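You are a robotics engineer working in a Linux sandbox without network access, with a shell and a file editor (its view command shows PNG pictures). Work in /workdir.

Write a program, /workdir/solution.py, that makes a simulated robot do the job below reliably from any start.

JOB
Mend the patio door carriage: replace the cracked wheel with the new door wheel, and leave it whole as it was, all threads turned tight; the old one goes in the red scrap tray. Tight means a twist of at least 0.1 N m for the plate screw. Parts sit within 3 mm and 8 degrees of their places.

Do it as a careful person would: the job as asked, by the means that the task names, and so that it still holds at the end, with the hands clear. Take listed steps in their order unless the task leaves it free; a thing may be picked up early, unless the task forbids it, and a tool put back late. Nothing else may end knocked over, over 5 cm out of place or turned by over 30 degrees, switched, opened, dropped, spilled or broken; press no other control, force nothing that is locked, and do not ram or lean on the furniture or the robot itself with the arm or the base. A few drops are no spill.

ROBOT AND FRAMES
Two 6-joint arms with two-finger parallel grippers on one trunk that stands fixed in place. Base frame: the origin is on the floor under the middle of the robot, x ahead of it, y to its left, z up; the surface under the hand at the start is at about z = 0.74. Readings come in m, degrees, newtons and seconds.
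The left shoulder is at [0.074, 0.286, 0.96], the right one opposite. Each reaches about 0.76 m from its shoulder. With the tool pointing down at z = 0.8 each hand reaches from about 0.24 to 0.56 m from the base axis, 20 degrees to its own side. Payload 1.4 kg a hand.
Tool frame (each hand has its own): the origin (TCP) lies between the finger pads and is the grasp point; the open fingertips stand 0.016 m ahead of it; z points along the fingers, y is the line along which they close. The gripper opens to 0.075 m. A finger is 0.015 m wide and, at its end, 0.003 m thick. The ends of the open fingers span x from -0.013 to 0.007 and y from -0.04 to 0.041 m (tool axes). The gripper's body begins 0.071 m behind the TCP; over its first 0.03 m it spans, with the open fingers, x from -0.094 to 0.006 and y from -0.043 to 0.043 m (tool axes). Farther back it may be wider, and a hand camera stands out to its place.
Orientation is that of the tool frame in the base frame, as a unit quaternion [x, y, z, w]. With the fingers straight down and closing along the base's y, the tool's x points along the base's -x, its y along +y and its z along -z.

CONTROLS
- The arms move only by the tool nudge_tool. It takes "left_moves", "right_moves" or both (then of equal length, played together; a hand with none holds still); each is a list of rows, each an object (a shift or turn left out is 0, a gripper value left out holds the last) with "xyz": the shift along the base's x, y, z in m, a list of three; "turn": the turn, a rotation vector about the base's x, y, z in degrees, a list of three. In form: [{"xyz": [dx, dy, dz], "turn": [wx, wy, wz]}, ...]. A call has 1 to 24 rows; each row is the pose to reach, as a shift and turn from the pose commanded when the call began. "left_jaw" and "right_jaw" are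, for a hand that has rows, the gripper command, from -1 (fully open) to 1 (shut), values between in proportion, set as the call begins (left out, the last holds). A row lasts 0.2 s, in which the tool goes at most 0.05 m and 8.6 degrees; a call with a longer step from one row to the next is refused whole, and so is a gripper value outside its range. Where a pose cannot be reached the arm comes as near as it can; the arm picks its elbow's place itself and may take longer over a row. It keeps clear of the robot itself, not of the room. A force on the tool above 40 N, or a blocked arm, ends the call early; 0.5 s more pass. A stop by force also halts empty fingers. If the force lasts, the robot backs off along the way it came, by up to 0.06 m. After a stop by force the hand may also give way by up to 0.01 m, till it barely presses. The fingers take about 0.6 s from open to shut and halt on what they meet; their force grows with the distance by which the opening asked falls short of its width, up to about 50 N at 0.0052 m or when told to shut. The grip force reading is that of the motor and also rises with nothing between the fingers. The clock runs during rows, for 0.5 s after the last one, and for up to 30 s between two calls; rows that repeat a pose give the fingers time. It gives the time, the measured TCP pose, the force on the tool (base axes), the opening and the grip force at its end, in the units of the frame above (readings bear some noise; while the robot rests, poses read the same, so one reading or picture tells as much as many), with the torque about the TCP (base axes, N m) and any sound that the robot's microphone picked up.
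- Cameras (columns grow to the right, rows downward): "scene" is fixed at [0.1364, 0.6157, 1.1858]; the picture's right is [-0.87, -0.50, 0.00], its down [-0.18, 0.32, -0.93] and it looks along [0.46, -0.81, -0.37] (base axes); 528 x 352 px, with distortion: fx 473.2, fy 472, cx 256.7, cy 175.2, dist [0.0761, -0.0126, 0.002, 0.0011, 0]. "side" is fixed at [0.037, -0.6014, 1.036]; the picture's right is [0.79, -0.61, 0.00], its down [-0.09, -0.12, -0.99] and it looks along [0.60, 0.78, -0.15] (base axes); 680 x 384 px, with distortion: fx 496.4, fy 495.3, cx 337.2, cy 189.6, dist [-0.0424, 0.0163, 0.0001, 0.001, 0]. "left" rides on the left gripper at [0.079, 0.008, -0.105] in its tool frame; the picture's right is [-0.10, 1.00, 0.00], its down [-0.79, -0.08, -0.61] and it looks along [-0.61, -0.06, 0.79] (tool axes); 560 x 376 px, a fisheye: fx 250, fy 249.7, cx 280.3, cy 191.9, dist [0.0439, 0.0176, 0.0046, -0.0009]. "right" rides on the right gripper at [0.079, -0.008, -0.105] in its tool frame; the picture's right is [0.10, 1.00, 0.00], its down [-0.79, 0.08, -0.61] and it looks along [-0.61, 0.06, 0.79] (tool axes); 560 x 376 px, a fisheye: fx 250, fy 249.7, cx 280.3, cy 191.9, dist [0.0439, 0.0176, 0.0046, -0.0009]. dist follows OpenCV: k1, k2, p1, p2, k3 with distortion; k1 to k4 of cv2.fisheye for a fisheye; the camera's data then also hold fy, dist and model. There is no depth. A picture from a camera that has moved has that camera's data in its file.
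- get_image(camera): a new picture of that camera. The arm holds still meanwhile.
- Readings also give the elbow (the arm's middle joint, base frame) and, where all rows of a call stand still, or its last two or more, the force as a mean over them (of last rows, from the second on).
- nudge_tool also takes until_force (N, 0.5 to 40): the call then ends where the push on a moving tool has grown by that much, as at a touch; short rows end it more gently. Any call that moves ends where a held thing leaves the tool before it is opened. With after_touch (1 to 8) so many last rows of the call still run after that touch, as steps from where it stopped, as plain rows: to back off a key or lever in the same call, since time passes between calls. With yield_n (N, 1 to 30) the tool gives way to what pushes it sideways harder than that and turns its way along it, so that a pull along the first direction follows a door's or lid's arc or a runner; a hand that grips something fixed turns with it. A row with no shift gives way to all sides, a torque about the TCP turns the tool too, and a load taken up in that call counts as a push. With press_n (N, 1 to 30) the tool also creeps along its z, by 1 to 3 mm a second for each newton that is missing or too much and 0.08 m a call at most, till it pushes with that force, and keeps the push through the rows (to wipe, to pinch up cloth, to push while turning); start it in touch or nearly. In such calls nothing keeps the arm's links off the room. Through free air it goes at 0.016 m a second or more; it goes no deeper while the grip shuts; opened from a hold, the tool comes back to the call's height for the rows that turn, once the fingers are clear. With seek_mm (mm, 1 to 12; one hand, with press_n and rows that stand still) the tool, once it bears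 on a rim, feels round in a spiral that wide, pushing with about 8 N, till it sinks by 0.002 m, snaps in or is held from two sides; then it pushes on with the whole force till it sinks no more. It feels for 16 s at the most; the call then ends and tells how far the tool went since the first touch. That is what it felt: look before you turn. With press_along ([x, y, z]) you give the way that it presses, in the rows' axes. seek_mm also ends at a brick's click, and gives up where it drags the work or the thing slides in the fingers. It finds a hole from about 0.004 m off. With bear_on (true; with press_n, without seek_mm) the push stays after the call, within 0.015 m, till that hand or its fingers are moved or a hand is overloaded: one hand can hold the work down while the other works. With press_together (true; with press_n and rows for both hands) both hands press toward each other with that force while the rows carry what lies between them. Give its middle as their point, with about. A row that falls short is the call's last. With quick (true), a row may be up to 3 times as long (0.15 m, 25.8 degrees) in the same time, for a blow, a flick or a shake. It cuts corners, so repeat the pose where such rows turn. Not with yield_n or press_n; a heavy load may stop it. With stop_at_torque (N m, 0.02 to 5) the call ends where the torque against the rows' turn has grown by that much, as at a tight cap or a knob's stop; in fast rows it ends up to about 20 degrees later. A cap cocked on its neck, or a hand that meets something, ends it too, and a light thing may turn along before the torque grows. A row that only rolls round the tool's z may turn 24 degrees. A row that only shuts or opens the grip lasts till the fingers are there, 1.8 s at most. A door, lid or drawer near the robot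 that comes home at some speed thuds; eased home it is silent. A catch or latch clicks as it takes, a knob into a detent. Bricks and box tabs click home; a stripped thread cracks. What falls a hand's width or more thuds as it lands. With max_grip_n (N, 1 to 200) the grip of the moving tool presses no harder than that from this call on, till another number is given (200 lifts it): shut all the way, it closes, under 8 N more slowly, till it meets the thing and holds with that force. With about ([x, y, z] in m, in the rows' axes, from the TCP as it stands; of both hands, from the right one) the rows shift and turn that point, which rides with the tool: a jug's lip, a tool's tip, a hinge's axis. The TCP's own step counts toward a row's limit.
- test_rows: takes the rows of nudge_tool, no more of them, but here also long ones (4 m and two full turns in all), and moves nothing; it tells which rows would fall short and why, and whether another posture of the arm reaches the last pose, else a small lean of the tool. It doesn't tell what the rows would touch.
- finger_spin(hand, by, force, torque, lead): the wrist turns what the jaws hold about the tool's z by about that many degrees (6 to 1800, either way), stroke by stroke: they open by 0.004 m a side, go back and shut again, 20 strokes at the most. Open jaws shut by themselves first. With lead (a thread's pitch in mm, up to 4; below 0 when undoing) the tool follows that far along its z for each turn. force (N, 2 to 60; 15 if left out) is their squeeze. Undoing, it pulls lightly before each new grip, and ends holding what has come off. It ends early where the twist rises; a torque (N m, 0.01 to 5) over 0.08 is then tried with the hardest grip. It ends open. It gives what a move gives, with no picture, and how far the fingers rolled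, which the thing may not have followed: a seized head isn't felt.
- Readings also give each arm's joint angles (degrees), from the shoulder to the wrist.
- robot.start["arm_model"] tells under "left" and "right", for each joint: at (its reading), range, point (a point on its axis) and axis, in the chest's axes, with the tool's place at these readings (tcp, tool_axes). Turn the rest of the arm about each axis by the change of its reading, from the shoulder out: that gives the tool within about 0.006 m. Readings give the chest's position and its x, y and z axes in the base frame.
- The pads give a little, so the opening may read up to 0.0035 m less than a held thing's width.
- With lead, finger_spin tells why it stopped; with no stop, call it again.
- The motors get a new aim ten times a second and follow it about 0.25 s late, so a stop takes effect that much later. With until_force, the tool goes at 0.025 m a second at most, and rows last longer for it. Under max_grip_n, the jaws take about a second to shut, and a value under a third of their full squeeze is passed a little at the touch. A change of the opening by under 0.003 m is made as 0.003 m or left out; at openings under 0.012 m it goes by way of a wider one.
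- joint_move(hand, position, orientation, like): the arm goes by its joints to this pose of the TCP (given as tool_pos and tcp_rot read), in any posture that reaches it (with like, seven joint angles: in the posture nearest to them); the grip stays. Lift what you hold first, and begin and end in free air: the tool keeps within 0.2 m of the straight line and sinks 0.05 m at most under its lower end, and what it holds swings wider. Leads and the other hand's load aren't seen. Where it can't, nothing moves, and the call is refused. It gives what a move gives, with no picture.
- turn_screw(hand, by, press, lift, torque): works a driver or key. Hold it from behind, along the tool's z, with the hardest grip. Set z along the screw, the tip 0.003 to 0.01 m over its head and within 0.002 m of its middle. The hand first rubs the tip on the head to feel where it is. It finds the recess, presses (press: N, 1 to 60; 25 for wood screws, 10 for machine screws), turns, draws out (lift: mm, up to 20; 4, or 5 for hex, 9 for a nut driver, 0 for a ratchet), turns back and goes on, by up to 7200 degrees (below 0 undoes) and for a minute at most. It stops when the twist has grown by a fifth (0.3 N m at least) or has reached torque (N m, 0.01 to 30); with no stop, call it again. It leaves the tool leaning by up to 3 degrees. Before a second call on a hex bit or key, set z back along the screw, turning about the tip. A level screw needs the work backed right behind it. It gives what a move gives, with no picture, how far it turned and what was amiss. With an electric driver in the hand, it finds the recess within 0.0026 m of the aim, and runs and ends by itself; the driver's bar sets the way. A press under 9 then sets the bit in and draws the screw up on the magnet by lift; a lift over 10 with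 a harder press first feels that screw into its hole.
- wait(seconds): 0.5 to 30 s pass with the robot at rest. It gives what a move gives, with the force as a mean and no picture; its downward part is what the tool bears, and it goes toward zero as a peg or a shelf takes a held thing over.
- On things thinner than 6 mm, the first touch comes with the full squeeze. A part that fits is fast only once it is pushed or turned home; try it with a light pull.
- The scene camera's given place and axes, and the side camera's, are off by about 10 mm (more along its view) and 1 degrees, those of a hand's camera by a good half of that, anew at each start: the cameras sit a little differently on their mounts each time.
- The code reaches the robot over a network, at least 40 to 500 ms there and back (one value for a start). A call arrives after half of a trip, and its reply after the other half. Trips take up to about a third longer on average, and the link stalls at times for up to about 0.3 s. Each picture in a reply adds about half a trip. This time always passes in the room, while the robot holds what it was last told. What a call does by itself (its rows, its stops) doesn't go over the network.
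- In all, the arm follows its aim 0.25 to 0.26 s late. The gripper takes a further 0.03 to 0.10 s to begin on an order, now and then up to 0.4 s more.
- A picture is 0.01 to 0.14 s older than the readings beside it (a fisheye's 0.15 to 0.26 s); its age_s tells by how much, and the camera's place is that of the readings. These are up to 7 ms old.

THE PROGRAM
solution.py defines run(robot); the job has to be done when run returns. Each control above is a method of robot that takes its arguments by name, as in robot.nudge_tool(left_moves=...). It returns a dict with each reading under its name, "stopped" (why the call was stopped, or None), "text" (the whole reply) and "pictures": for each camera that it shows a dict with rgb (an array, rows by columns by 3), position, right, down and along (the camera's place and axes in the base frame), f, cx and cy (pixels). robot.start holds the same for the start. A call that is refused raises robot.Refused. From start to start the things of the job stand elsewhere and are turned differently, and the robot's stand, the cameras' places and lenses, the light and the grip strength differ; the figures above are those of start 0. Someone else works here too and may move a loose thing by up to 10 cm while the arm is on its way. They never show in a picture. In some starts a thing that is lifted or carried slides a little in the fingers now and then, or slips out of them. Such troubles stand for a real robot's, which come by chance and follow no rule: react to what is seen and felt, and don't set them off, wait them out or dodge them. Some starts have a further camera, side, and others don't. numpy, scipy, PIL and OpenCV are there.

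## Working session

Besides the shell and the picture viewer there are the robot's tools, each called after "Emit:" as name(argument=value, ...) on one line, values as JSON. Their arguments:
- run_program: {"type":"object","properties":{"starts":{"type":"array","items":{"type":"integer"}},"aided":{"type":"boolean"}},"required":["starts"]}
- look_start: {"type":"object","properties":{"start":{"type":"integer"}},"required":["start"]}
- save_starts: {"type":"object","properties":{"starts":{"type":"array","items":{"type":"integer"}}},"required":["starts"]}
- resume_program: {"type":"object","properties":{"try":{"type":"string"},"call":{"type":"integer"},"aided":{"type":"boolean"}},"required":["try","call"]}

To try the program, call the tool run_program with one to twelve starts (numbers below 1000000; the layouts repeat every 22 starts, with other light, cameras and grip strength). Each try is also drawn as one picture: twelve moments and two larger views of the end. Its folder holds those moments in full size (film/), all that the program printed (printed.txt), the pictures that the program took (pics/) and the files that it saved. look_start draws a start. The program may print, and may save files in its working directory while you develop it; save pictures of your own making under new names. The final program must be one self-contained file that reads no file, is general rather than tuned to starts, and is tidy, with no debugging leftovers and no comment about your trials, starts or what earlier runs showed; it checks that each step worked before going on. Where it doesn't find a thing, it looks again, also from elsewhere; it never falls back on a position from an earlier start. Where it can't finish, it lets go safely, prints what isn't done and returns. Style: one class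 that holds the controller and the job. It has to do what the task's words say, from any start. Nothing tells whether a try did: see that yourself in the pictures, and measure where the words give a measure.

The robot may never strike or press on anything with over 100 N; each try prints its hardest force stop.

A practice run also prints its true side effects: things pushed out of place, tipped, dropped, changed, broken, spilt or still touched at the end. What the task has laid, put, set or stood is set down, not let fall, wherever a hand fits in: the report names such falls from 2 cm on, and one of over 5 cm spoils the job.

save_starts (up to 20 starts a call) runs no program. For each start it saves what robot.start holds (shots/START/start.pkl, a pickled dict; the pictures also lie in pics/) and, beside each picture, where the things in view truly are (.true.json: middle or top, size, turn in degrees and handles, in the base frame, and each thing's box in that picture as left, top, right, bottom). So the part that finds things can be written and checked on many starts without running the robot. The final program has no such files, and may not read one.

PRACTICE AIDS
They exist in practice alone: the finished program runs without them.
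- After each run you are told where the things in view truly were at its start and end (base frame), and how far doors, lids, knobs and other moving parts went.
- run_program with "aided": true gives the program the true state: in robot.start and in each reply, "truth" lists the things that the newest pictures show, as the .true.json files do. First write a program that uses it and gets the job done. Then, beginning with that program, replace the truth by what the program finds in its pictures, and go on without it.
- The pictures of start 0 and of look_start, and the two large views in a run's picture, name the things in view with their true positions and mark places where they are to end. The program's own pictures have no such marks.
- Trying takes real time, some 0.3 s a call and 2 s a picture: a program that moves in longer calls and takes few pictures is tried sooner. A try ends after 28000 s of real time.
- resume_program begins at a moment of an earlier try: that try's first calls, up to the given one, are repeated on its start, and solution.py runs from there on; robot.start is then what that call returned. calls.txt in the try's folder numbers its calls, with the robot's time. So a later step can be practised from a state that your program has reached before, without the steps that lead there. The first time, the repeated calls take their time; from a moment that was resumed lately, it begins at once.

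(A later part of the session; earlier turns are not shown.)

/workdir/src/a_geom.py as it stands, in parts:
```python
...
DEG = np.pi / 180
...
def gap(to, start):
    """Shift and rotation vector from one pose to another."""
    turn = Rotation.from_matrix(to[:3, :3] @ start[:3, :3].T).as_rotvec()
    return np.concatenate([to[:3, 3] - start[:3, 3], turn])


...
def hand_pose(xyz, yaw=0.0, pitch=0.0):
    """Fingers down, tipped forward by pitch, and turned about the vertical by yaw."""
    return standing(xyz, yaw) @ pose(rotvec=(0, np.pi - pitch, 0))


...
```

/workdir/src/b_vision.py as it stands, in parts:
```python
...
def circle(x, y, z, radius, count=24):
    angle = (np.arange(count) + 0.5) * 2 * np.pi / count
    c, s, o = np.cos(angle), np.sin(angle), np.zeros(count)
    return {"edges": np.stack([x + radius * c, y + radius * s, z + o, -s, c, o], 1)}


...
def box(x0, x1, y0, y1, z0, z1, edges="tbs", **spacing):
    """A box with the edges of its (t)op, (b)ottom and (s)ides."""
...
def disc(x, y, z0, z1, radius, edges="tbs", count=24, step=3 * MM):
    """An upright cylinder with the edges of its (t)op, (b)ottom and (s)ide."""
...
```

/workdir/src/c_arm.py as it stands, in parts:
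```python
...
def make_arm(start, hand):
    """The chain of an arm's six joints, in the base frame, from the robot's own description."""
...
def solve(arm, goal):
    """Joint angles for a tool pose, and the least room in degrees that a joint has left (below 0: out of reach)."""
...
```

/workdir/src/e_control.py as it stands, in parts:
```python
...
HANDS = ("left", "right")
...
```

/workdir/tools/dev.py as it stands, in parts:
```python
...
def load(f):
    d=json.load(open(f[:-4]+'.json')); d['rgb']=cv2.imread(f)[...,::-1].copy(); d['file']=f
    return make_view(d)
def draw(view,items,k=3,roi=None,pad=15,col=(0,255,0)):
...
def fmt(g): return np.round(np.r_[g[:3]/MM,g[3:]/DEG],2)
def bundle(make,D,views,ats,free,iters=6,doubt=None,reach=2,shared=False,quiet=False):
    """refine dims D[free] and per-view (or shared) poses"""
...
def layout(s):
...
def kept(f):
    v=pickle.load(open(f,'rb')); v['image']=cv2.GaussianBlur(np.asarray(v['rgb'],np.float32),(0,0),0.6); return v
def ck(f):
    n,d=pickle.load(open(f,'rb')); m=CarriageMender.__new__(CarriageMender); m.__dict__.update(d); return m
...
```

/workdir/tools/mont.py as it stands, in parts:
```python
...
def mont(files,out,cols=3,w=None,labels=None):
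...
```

```bash
cd /workdir; for f in e2 e4 e6 e8 e9; do echo "#### $f"; cat exp/$f.py; done; ls runs/018_start0 runs/018_start0/pics; cat tools/mont.py tools/crop.py
```

```text
#### e2
def run(robot):
    global SWINGS,GAIN
    robot=Counted(robot)
    m=CarriageMender(robot)
    for h in HANDS:
        v=make_view(robot.start['pictures'][h]); v['hand']=h; m.find_seat(v)
    c=truth(robot.start,'carriage body')['centre']; C=standing((c[0],c[1],BENCH))
    m.things['carriage']={'shape':STAND+BODY+PLATE,'at':C}
    m.things['strip']={'shape':STRIP,'at':C@pose((.0953,-.06,0))}
    b=truth(robot.start,'tool block'); d=truth(robot.start,'electric cross screwdriver')
    m.move('right',hand_pose((.33,-.3,1.0)))
    for xyz,yaw,p in (((-.1,.1,.2),-30,25),((-.1,.12,.14),-45,60)):
        m.move('left',hand_pose(apply(C,xyz),yaw*DEG,p*DEG),settle=1); m.sight(m.snap('left'),['carriage','strip'])
    m.move('left',hand_pose((.3,.25,1.0)))
    for xyz,yaw,p in (((-.1,-.03,.2),0,10),((-.05,-.02,.12),40,10),((-.08,-.06,.2),20,35)):
        m.move('right',hand_pose(apply(C,xyz),yaw*DEG,p*DEG),settle=1); m.sight(m.snap('right'),['carriage','strip'])
    B=standing((b['centre'][0],b['centre'][1],BENCH),(b['yaw']+90)*DEG)
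    m.things['block']={'shape':BLOCK,'at':B}
    D=standing((b['centre'][0],b['centre'][1],.746),(d['yaw']+90)*DEG)
    m.things['driver']={'shape':driver_shape(-.005),'at':D}
    P=30*DEG
    G=hand_pose((0,0,.172),0,P)
    m.move('right',m.where('driver')@pose((-.1,0,.04))@G,settle=1)
    v=m.snap('right')
    m.locate(v,'block',spread((5,5,.1),(.05,.05,3)))
    m.locate(v,'driver',spread((3,3,.3),(1,1,5)))
    m.move('right',m.where('driver')@G@pose((0,0,-.05)),m.where('driver')@G,settle=.7)
    log('width',m.grip('right',0),m.state['right_grip_force'])
    T=m.tool('right')
    m.things['driver'].update(hand='right',at=inv(T)@m.where('driver'))
    m.move('right',T,raised(T,.085),stride=.015,load=3.1)
    m.snap('right'); tr(m,'elec','block')
    F=hand_pose((.42,0,1.0),45*DEG,P)
    m.move('right',hand_pose((.45,-.25,1.01),0,P),F,settle=1)
    m.move('right',F,settle=1)
    m.snap('right'); tr(m,'elec','block')
    checkpoint(m,'front')
    rng=np.random.default_rng(0); GAIN=0.15
    alt=lambda n:np.linspace(1,0,n)*(-1)**np.arange(n)
    pats={'7':alt(7),'13':alt(13),'7x2':np.repeat(alt(7),2),'11x2*.7':np.repeat(alt(11),2)*.7,'13*.6':alt(13)*.6,'19':alt(19)}
    res={}
    tip=m.things['driver']['at'][:3,3]
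    for i in range(6):
        for k,p in pats.items():
            SWINGS=p
            g=moved(F,np.r_[rng.normal(size=3)*.012,0,0,0])
            want=m.posture('right',g)[0]
            m.move('right',g,settle=1)
            res.setdefault(k,[]).append(np.r_[(apply(m.tool('right'),tip)-apply(g,tip))/MM,(m.angles['right']-want)/DEG])
    for k in res: log(k); log(np.round(np.array(res[k]),2)); print(k,np.round(np.mean(res[k],0),2),np.round(np.std(res[k],0),2))
#### e4
def pinch_pose(side,roll=20*DEG,pitch=75*DEG,back=0):
    n=np.array([np.cos(roll),0,np.sin(roll)]); mm=np.array([-np.sin(roll),0,np.cos(roll)])
    a=np.array([-.030,0,.0985]); b=np.array([.021,0,.141])
    p=n*(n@(a+b)/2)+mm*(mm@a-.004)
    return hand_pose((side*p[0],.008,p[2]),-90*DEG,pitch)@pose(rotvec=(0,0,side*roll))@pose((0,0,-back))
def run(robot):
    m=restore(robot)
    v=m.snap('right'); m.find_held(v,'driver',spread(1,(.3,1,.3))); keep(v,'own')
    D=m.where('driver')
    log('room',m.room('left',D@pinch_pose(1,back=.08)),m.room('left',D@pinch_pose(1)))
    m.move('left',D@pose((0,.05,.04))@pinch_pose(1,back=.1),D@pinch_pose(1,back=.06),settle=1)
    v=m.snap('left'); m.sight(v,['driver']); keep(v,'l1'); tr(m,'elec','way')
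    m.move('left',D@pinch_pose(1,back=.035),settle=1)
    v=m.snap('left'); m.sight(v,['driver']); keep(v,'l2')
    m.move('left',D@pinch_pose(1),stride=.01)
    v=m.snap('left'); keep(v,'l3'); tr(m,'elec','way')
    m.robot.get_image(camera='side')
    checkpoint(m,'pinch')
    for f in (2,3,5,8,12):
        log('force',f,m.grip('left',0,f),m.state['left_grip_force'],fmt(gap(m.where('driver'),D)))
        v=m.snap('left'); keep(v,f'f{f}'); tr(m,'elec','way'); log(m.state['text'][-200:])
    m.grip('left',.075)
    m.move('left',D@pinch_pose(1,back=.06))
    v=m.snap('left'); tr(m,'elec','way')
    m.things['driver']['shape']=driver_shape(.005)
    v=m.snap('right'); m.find_held(v,'driver',spread(1,(.3,3,.3))); keep(v,'own2')
    m.move('left',D@pose((0,.05,.04))@pinch_pose(1,back=.1),hand_pose((.3,.25,1.0)))
    checkpoint(m,'bar')
#### e6
def tipat(m): return np.round(apply(inv(m.where('carriage')),m.where('driver')[:3,3])/MM,1)
def run(robot):
    global SWINGS
    m=restore(robot); C=m.where('carriage'); h='right'
    SWINGS=np.linspace(1,0,11)*(-1)**np.arange(11)
    def goal(z,k=0): return standing(apply(C,SCREWS[k]+(0,0,z)),15*DEG)@inv(m.things['driver']['at'])
    tip=m.things['driver']['at'][:3,3]
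    m.align(h,goal(.008),tip); log(tipat(m))
    m.snap(h); tr(m,'shaft','plate screw')
    checkpoint(m,'aligned')
    q=m.posture(h,goal(.008))[0]
    for d in (.5,1,1.5):
        m.play(h,[m.command(h,q+np.array([0,d,0,0,0,0])*DEG)]*2); log('drop',d,tipat(m)); tr(m,'shaft')
    for F in (2,4,6,8,10,12,14):
        m.move(h,goal(.002),load=3.1-F,stride=.005); log('F',F,tipat(m),m.state['right_wrist_force'],fmt(gap(m.tool(h),goal(.002))),m.state['text'].split('chest axes')[1][60:]); tr(m,'shaft','plate screw')
        m.pause(.5); tr(m,'shaft')
    for k in range(6):
        m.pause(1); log(tipat(m),m.state['right_mean force'],m.state['right_torque'],m.state['text'].split('chest axes')[1][60:]); tr(m,'shaft','plate screw')
    v=m.snap(h); keep(v,'r'); m.robot.get_image(camera='side')
    checkpoint(m,'pressed')
#### e8
def run(robot):
    global SWINGS
    m=restore(robot); C=m.where('carriage'); h='right'
    SWINGS=np.linspace(1,0,11)*(-1)**np.arange(11)
    m.move('left',hand_pose((.33,.25,.95),0,20*DEG))
    def goal(z,k=1,d=(0,0,0)): return standing(apply(C,SCREWS[k]+(0,0,z)+d),30*DEG)@inv(m.things['driver']['at'])
    m.move(h,goal(.035),goal(.02),settle=1)
    v=m.snap(h); m.sight(v,['carriage','strip']); m.find_held(v,'driver',spread(.5,(.3,1,.3))); log(tipat(m)); brief(m,'shaft')
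    m.align(h,goal(.008),m.things['driver']['at'][:3,3]); log(tipat(m));brief(m,'shaft')
    m.move(h,goal(.002),stride=.003); log(tipat(m)); brief(m,'shaft')
    m.move(h,goal(.002),load=.1,stride=.005); log(tipat(m)); brief(m,'shaft','plate screw')
    m.move(h,goal(.003),load=3.1-9,stride=.01); log(tipat(m),tail(m),m.state['right_torque']); brief(m,'shaft','plate screw')
    for k in range(6):
        m.pause(.5); log(tipat(m),m.state['right_mean force'],m.state['right_torque'],tail(m)); brief(m,'shaft','plate screw')
    m.move(h,goal(.006),load=.1,stride=.01); log(tipat(m)); brief(m,'shaft','plate screw')
    checkpoint(m,'undone')
    m.move(h,goal(.006),goal(.04),load=3.1,stride=.01); log(tipat(m)); brief(m,'shaft','plate screw')
    B=m.where('block'); at=m.things['driver']['at']
    def bg(z): return standing(apply(m.where('block'),(0,0,z)),-4*DEG)@inv(at)
    m.move(h,goal(.06),bg(.1),bg(.085),settle=1)
    v=m.snap(h); m.locate(v,'block',spread((3,3,.1),(.05,.05,2))); keep(v,'block')
    m.align(h,bg(.076),at[:3,3],1.5*MM)
    m.move(h,bg(.006),stride=.012); brief(m,'shaft','block')
    m.move(h,bg(.006),load=0); brief(m,'shaft','block')
    m.things['driver'].update(at=m.where('driver'),hand=None)
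    m.grip(h,.075); brief(m,'screwdriver','block')
    T=m.tool(h)
    m.move(h,T@pose((0,0,-.04)),pose((-.1,0,.04))@T)
    m.snap(h); brief(m,'screwdriver','block')
    checkpoint(m,'stowed')
    G=C@hand_pose((0,0,.0625),0,5*DEG)
    m.move(h,raised(G,.12),raised(G,.04),settle=1)
    v=m.snap(h); m.sight(v,['carriage','strip']); keep(v,'above')
    m.move(h,raised(G,.01),settle=1)
    m.move(h,G,stride=.005)
    log('w',m.grip(h,0,30)); v=m.snap(h); keep(v,'grip'); brief(m,'plate')
    checkpoint(m,'plate')
    for z in (.003,.006,.01,.015,.03):
        m.move(h,raised(G,z),stride=.005,load=1); log(fmt(gap(m.tool(h),G)),m.state['right_wrist_force'],tail(m)); brief(m,'plate','spacer','carriage')
    m.move(h,raised(G,.03),settle=1); m.pause(1); log(m.state['right_mean force'])
    v=m.snap(h); keep(v,'up'); m.robot.get_image(camera='side')
    checkpoint(m,'plateup')
#### e9
def run(robot):
    global SWINGS
    m=restore(robot); C=m.where('carriage'); h='right'
    SWINGS=np.linspace(1,0,11)*(-1)**np.arange(11)
    m.things['carriage']['shape']=STAND+BODY
    G=hand_pose((0,0,.0625),0,5*DEG)
    m.things['plate']={'shape':PLATE,'hand':h,'at':inv(G)}
    for k in range(2): m.move(h,raised(C@G,.035),settle=1,load=3); log(m.bias[h]/DEG)
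    v=m.snap(h); m.find_held(v,'plate',spread(2,1.5)); m.sight(v,['carriage']); keep(v,'held'); brief(m,'plate'); log(m.where('plate'))
    at=m.things['plate']['at']
    S=C@pose((-.13,0,-.0385))
    m.move(h,raised(S@inv(at),.075),raised(S@inv(at),.015),settle=1)
    m.move(h,S@inv(at),stride=.005);brief(m,'plate')
    m.move(h,S@inv(at),load=0);brief(m,'plate')
    m.things['plate'].update(at=m.where('plate'),hand=None)
    m.grip(h,.075); brief(m,'plate')
    m.move(h,raised(S@inv(at),.06),settle=1)
    v=m.snap(h); keep(v,'plate_down'); brief(m,'plate'); log(m.where('plate'))
    checkpoint(m,'open')
    for i,(xyz,yaw,p) in enumerate((((-.03,0,.12),0,5),((-.0,.04,.085),0,0),((-.02,.04,.075),20,25),((0,.03,.08),70,0),((-.03,0.04,.07),0,45),((0.02,0.04,.1),0,-5),((0.09,0.06,.08),20,25))):
        g=C@hand_pose(xyz,yaw*DEG,p*DEG)
        if m.room(h,g)<2: log('skip',i); continue
        m.move(h,g,settle=1); v=m.snap(h); m.sight(v,['carriage','strip']); keep(v,f'o{i}')
    for t in m.robot.last['truth']: log(t)
runs/018_start0:
calls.txt
ck_open.pkl
film
film.png
log.txt
pics
printed.txt
solution.py
v_held.pkl
v_o0.pkl
v_o2.pkl
v_o3.pkl
v_o4.pkl
v_o6.pkl
v_plate_down.pkl

runs/018_start0/pics:
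222_side.json
222_side.png
225_right.json
225_right.png
232_right.json
232_right.png
234_right.json
234_right.png
237_right.json
237_right.png
240_right.json
240_right.png
243_right.json
243_right.png
246_right.json
246_right.png
import cv2,sys,numpy as np
def mont(files,out,cols=3,w=None,labels=None):
    ims=[]
    for i,f in enumerate(files):
        a=cv2.imread(f) if isinstance(f,str) else f.copy()
        if a is None: continue
        if w: a=cv2.resize(a,(w,int(a.shape[0]*w/a.shape[1])),interpolation=cv2.INTER_AREA if w<a.shape[1] else cv2.INTER_CUBIC)
        lab=labels[i] if labels else (f[-28:] if isinstance(f,str) else '')
        cv2.putText(a,str(lab),(3,14),0,0.45,(0,255,255),1)
        ims.append(a)
    H=max(a.shape[0] for a in ims);W=max(a.shape[1] for a in ims)
    rows=(len(ims)+cols-1)//cols
    M=np.zeros((rows*H,cols*W,3),np.uint8)
    for i,a in enumerate(ims):
        M[i//cols*H:i//cols*H+a.shape[0],i%cols*W:i%cols*W+a.shape[1]]=a
    cv2.imwrite(out,M)
if __name__=='__main__':
    mont(sys.argv[4:],sys.argv[1],int(sys.argv[2]),int(sys.argv[3]) or None)
import cv2,sys,numpy as np
def crop(f,x0,y0,x1,y1,k,grid=True):
    a=cv2.imread(f) if isinstance(f,str) else f
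    b=cv2.resize(a[y0:y1,x0:x1],None,fx=k,fy=k,interpolation=cv2.INTER_CUBIC)
    if grid:
        for x in range((x0+19)//20*20,x1,20):
            X=int((x-x0+0.5)*k); cv2.line(b,(X,0),(X,6),(0,255,255)); cv2.putText(b,str(x),(X-10,18),0,0.4,(0,255,255))
        for y in range((y0+19)//20*20,y1,20):
            Y=int((y-y0+0.5)*k); cv2.line(b,(0,Y),(6,Y),(0,255,255)); cv2.putText(b,str(y),(8,Y+4),0,0.4,(0,255,255))
    return b
if __name__=='__main__':
    cv2.imwrite(sys.argv[1],crop(sys.argv[2],*map(int,sys.argv[3:7]),float(sys.argv[7])))
```

View /workdir/start0/pics/000_scene.png

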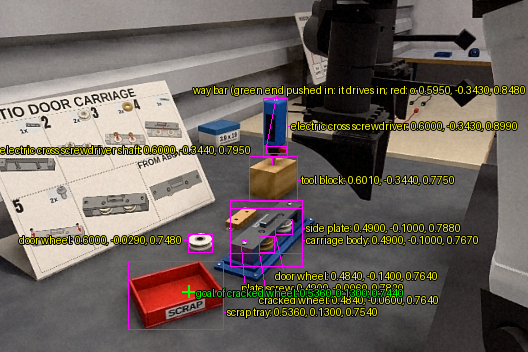

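View /workdir/start0/pics/000_right.png

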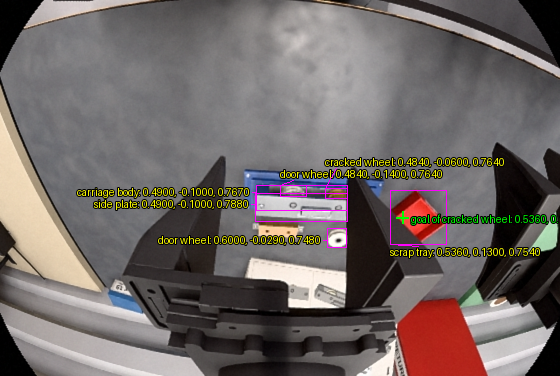

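```bash
cd /workdir; cat > /tmp/a.py <<'EOF'
exec(open('/workdir/tools/dev.py').read())
m=ck('runs/018_start0/ck_open.pkl'); C=m.things['carriage']['at']
ims=[]
for n in ['o0','o2','o3','o4','o6','plate_down']:
    v=kept(f'runs/018_start0/v_{n}.pkl')
    ims.append(np.ascontiguousarray(v['rgb'][...,::-1]))
mont(ims,'view/a.png',2,760,labels=['o0','o2','o3','o4','o6','pd'])
EOF
python3 /tmp/a.py; tail -20 runs/018_start0/log.txt
```

```text
sight right ['carriage', 'strip'] 0.59 316 [ 0.2 -0.   1.1 -0.2 -0.2 -0.3] 1.7
skip 5
   play right 18 [ 7.6 -1.5  2.4 -0.6 -0.3  0.3] [-0.3, -0.6, 0.3] 0.0748  
sight right ['carriage', 'strip'] 0.76 139 [-0.2  0.3  0.5 -0.   0.1  0.1] 0.8
{'name': 'door wheel', 'centre': [0.6, -0.029, 0.748], 'size': [0.044, 0.042, 0.016], 'yaw': 132.0, 'tilt': 0, 'foot_top_z': [0.74, 0.756]}
{'name': 'spacer ring', 'centre': [0.484, -0.059, 0.775], 'size': [0.024, 0.023, 0.006], 'yaw': -90.0, 'tilt': 0, 'foot_top_z': [0.772, 0.778]}
{'name': 'door wheel', 'centre': [0.484, -0.139, 0.764], 'size': [0.044, 0.042, 0.016], 'yaw': -90.0, 'tilt': 0, 'foot_top_z': [0.756, 0.772]}
{'name': 'spacer ring', 'centre': [0.484, -0.139, 0.775], 'size': [0.024, 0.023, 0.006], 'yaw': -90.0, 'tilt': 0, 'foot_top_z': [0.772, 0.778]}
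{'name': 'side plate', 'centre': [0.358, -0.099, 0.749], 'size': [0.21, 0.046, 0.018], 'yaw': -90.0, 'tilt': 0, 'foot_top_z': [0.74, 0.758]}
{'name': 'plate screw', 'centre': [0.36, -0.004, 0.748], 'size': [0.011, 0.011, 0.016], 'yaw': 54.0, 'tilt': 0, 'foot_top_z': [0.74, 0.756]}
{'name': 'plate screw', 'centre': [0.36, -0.191, 0.748], 'size': [0.011, 0.011, 0.016], 'yaw': -34.0, 'tilt': 0, 'foot_top_z': [0.74, 0.756]}
{'name': 'cracked wheel', 'centre': [0.484, -0.059, 0.764], 'size': [0.044, 0.042, 0.016], 'yaw': -90.0, 'tilt': 0, 'foot_top_z': [0.756, 0.772]}
{'name': 'red scrap tray', 'top': [0.536, 0.13, 0.744], 'size': [0.084, 0.108], 'yaw': -34.0}
{'name': 'carriage body', 'centre': [0.49, -0.1, 0.767], 'size': [0.21, 0.046, 0.037], 'yaw': -90.0, 'tilt': 0, 'foot_top_z': [0.748, 0.785]}
{'name': 'scrap tray', 'centre': [0.536, 0.13, 0.754], 'size': [0.12, 0.096, 0.028], 'yaw': -124.0, 'tilt': 0, 'foot_top_z': [0.74, 0.768]}
{'name': 'leaflet', 'centre': [0.822, -0.029, 0.873], 'size': [0.42, 0.193, 0.265], 'yaw': -101.0, 'tilt': 0, 'foot_top_z': [0.74, 1.005]}
{'name': 'electric cross screwdriver shaft', 'centre': [0.6, -0.343, 0.795], 'moves': 'turns', 'axis': [-0.01, 0.0, 1.0], 'pivot': [0.601, -0.343, 0.746], 'now': 21175.5, 'shut_open': [0.0, 360.0]}
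{'name': 'way bar (green end pushed in: it drives in; red: o', 'centre': [0.605, -0.344, 0.849], 'moves': 'slides', 'axis': [-1.0, 0.06, -0.01], 'now': -0.005, 'shut_open': [-0.005, 0.005]}
{'name': 'tool block', 'centre': [0.601, -0.344, 0.775], 'size': [0.105, 0.07, 0.07], 'yaw': -94.0, 'tilt': 0, 'foot_top_z': [0.74, 0.81]}
{'name': 'electric cross screwdriver', 'centre': [0.599, -0.343, 0.899], 'size': [0.042, 0.042, 0.134], 'yaw': -94.0, 'tilt': 1, 'foot_top_z': [0.832, 0.966]}
```

View /workdir/view/a.png

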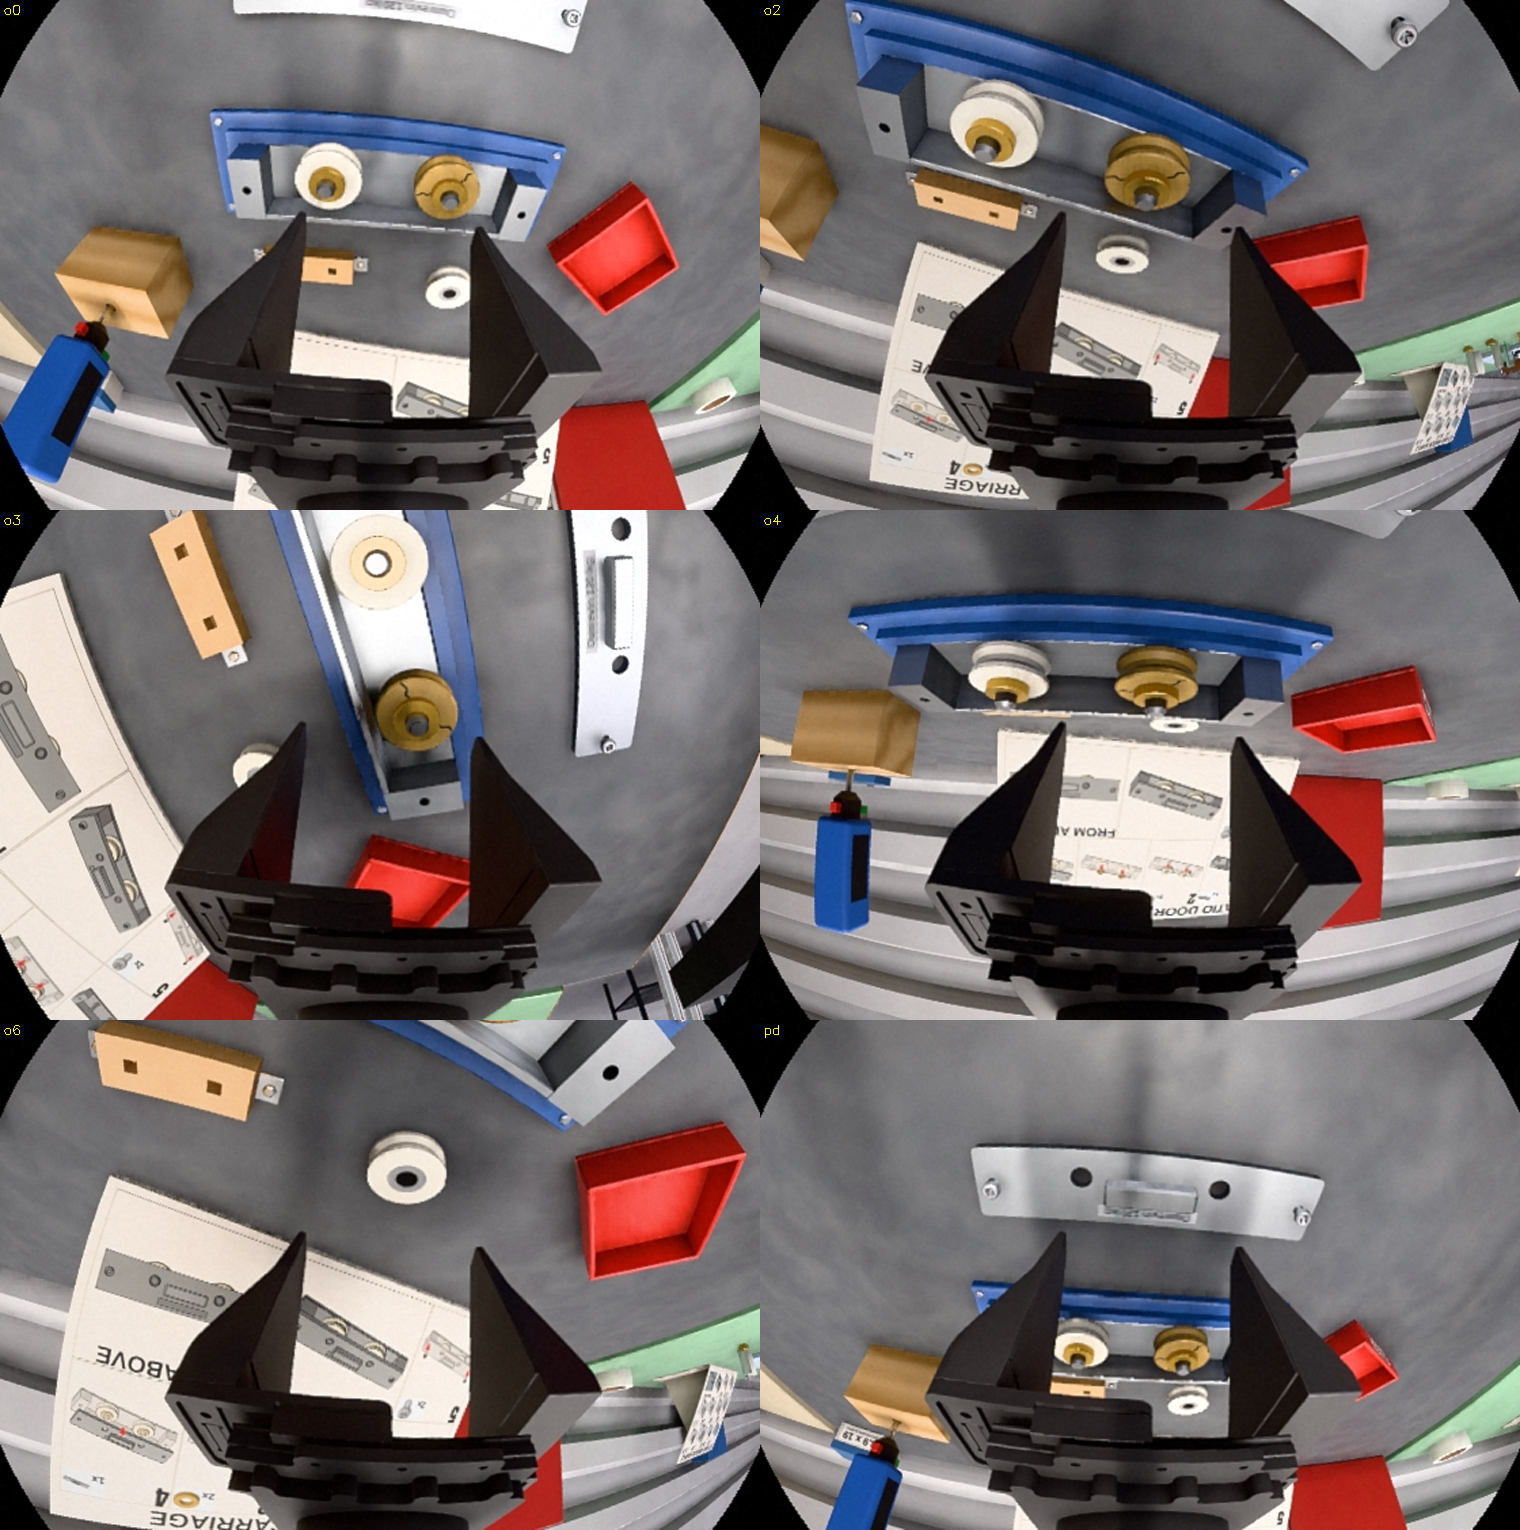

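```bash
cd /workdir; cat > /tmp/a.py <<'EOF'
exec(open('/workdir/tools/dev.py').read())
m=ck('runs/018_start0/ck_open.pkl'); C=m.things['carriage']['at']
vs=[kept(f'runs/018_start0/v_{n}.pkl') for n in ['o0','o2','o3','o4']]
for v in vs: v['screens']=v['screens'][:2]
def wheel(x,y,z,D):
    return disc(x,y,z,z+D['fl'],D['R'],'tb',32)+disc(x,y,z+D['H']-D['fl'],z+D['H'],D['R'],'tb',32)+disc(x,y,z,z+D['H'],D['R']-.003,'')
def make(D):
    s=box(-0.04401, 0.04201, -0.1279, 0.1279, 0, 0.0069) + box(-0.0319, 0.0295, -0.1141, 0.1141, 0.0069, 0.0137)
    for sg in (-1,1):
        ys=sorted((sg*D['yi']+D['cy'],sg*D['yo']+D['cy']))
        s+=box(D['x0'],D['x1'],*ys,.0137,D['zt'],'ts')
        s+=[circle(D['sx'],D['cy']+sg*D['sy'],D['zt'],D['sr'],12)]
        y=D['cy']+sg*D['py']
        s+=wheel(D['px'],y,D['zw'],D)
        s+=disc(D['px'],y,D['zw']+D['H'],D['zw']+D['H']+D['hs'],D['rs'],'tb',24)
        s+=disc(D['px'],y,D['zw']+D['H']+D['hs'],D['zp'],D['rp'],'ts',12)
    s+=box(D['xw'],D['x1'],D['cy']-D['yi'],D['cy']+D['yi'],.0137,D['zb'],'t')
    return s
D=dict(fl=.004,R=.0215,H=.016,yi=.0831,yo=.1052,cy=0.0005,x0=-.0231,x1=.0231,zt=.0385,sx=0,sy=.094,sr=.003,py=.04,px=-.006,zw=.016,hs=.006,rs=.012,zp=.044,rp=.005,xw=.020,zb=.0385)
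ats=[C]*4
D,ats=bundle(make,D,vs,ats,['cy','px'],reach=3)
D,ats=bundle(make,D,vs,ats,list(D),reach=2.5)
D,ats=bundle(make,D,vs,ats,list(D),reach=1.5)
for a in ats: print(fmt(gap(a,C)))
mont([draw(v,[(make(D),a)],900) for v,a in zip(vs,ats)],'view/a.png',2)
EOF
python3 /tmp/a.py
```

```text
rms 0.44 cy=0.49(0.16) px=-6.29(0.07)
rms 0.336 fl=2.48(0.14) R=21.99(0.05) H=14.35(0.19) yi=83.19(0.16) yo=105.42(0.20) cy=0.43(0.16) x0=-22.66(0.21) x1=23.73(0.20) zt=37.72(0.18) sx=0.48(0.27) sy=94.32(0.23) sr=2.85(0.12) py=40.10(0.07) px=-5.92(0.15) zw=16.35(0.19) hs=6.38(0.16) rs=11.85(0.07) zp=42.54(0.20) rp=5.92(0.08) xw=19.86(0.22) zb=36.63(0.21)
rms 0.244 fl=2.48(0.15) R=22.03(0.06) H=14.17(0.20) yi=83.13(0.17) yo=105.35(0.21) cy=0.38(0.18) x0=-22.73(0.22) x1=23.61(0.21) zt=37.79(0.19) sx=0.42(0.28) sy=94.26(0.24) sr=2.85(0.13) py=40.10(0.07) px=-5.88(0.16) zw=16.35(0.20) hs=6.42(0.17) rs=12.00(0.09) zp=42.48(0.22) rp=5.93(0.09) xw=19.33(0.26) zb=36.89(0.23)
[ 0.01 -0.09  0.11 -0.   -0.11  0.03]
[ 0.16  0.1   0.35 -0.07 -0.64 -0.02]
[-0.12  0.42 -0.49  0.12  0.25 -0.03]
[ 0.21 -0.32  0.34 -0.06 -0.66 -0.12]
```

View /workdir/view/a.png

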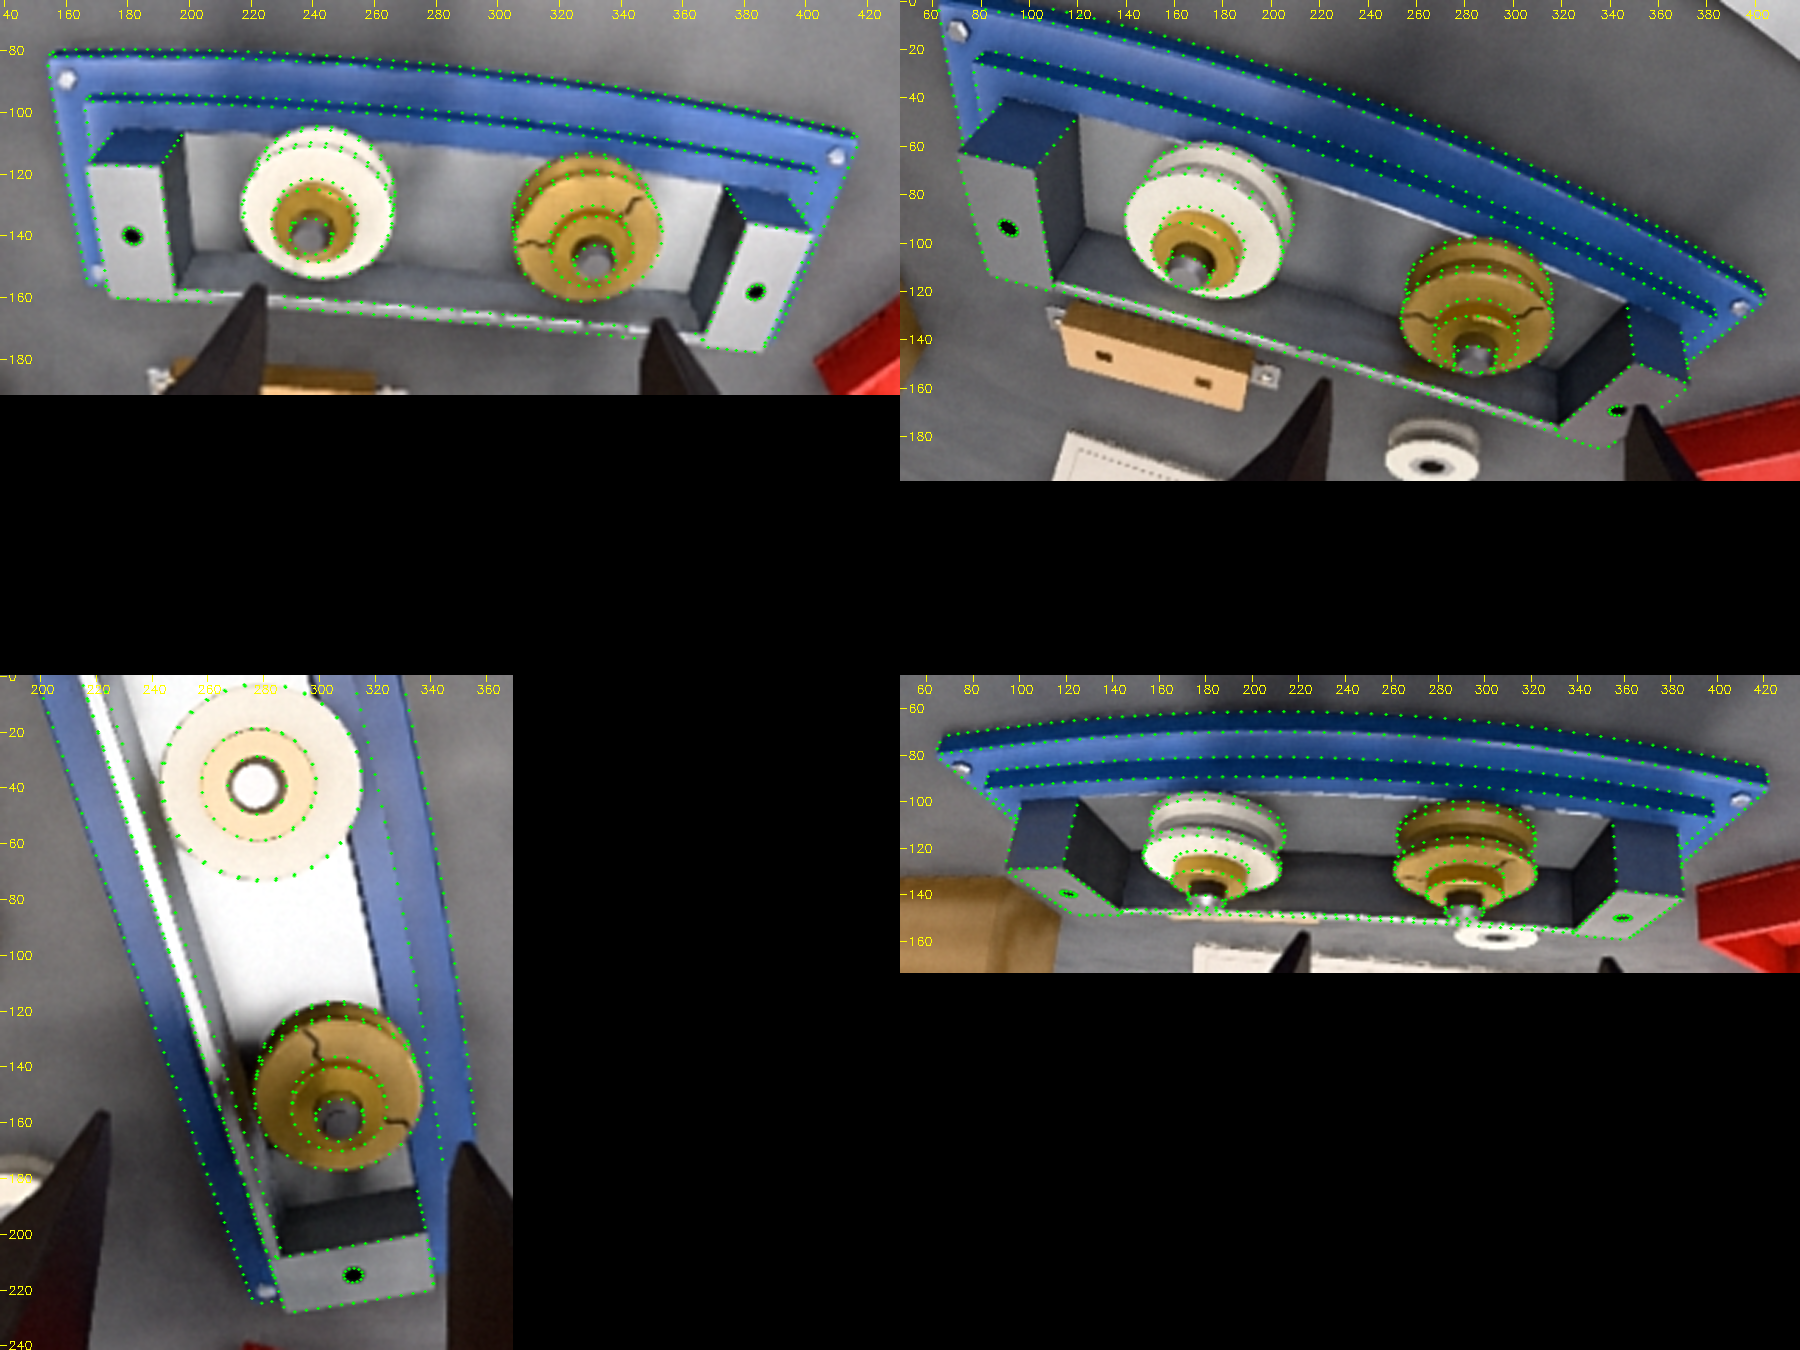

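```bash
cd /workdir; cat > /tmp/a.py <<'EOF'
exec(open('/workdir/tools/dev.py').read())
st=pickle.load(open('shots/0/start.pkl','rb'))
arms={h:make_arm(st,h) for h in HANDS}
print(np.degrees(arms['right']['range']).T)
def ok(h,g): return solve(arms[h],g)[1]
def minpitch(h,xyz,lim=4):
    for p in range(0,75,5):
        ys=[y for y in range(-90,91,10) if ok(h,hand_pose(xyz,y*DEG,p*DEG))>lim]
        if ys: return f'{p:2d}({ys[0]},{ys[-1]})'
    return '--'
for s in range(22):
    th=layout(s); c=np.array(th['carriage body']['centre']); n=np.array(th['new']['centre']); t=np.array(th['scrap tray']['centre']); b=np.array(th['tool block']['centre']); l=th['leaflet']
    pin=c+(-.006,.04,0); pin[2]=.775
    print(s,'C',c[:2].round(2),'new',n[:2].round(2),'tray',t[:2].round(2),int(th['scrap tray']['yaw']),'blk',b[:2].round(2),'| new R',minpitch('right',(*n[:2],.758)),'L',minpitch('left',(*n[:2],.758)),'| tray R',minpitch('right',(*t[:2],.765)),'L',minpitch('left',(*t[:2],.765)),'| pin R',minpitch('right',pin),'L',minpitch('left',pin))
EOF
python3 /tmp/a.py
```

```text
[[-148.  -88.    2.  -88.    2. -118.]
 [ 173.  118.  175.   88.  178.  118.]]Traceback (most recent call last):
  File "/tmp/a.py", line 12, in <module>
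    th=layout(s); c=np.array(th['carriage body']['centre']); n=np.array(th['new']['centre']); t=np.array(th['scrap tray']['centre']); b=np.array(th['tool block']['centre']); l=th['leaflet']
                                                                                                                                                                                ~~^^^^^^^^^^^
KeyError: 'leaflet'
```

```bash
cd /workdir; python3 - <<'EOF'
import sys; sys.path.insert(0,'tools')
from mont import mont
import glob
fs=[glob.glob(f'shots/{s}/pics/*right.png')[0] for s in range(22)]
import cv2
ims=[cv2.imread(f)[60:330,90:500][::-1,::-1].copy() for f in fs]
mont(ims,'view/a.png',4,470,labels=list(range(22)))
EOF
```

```text
(no output)
```

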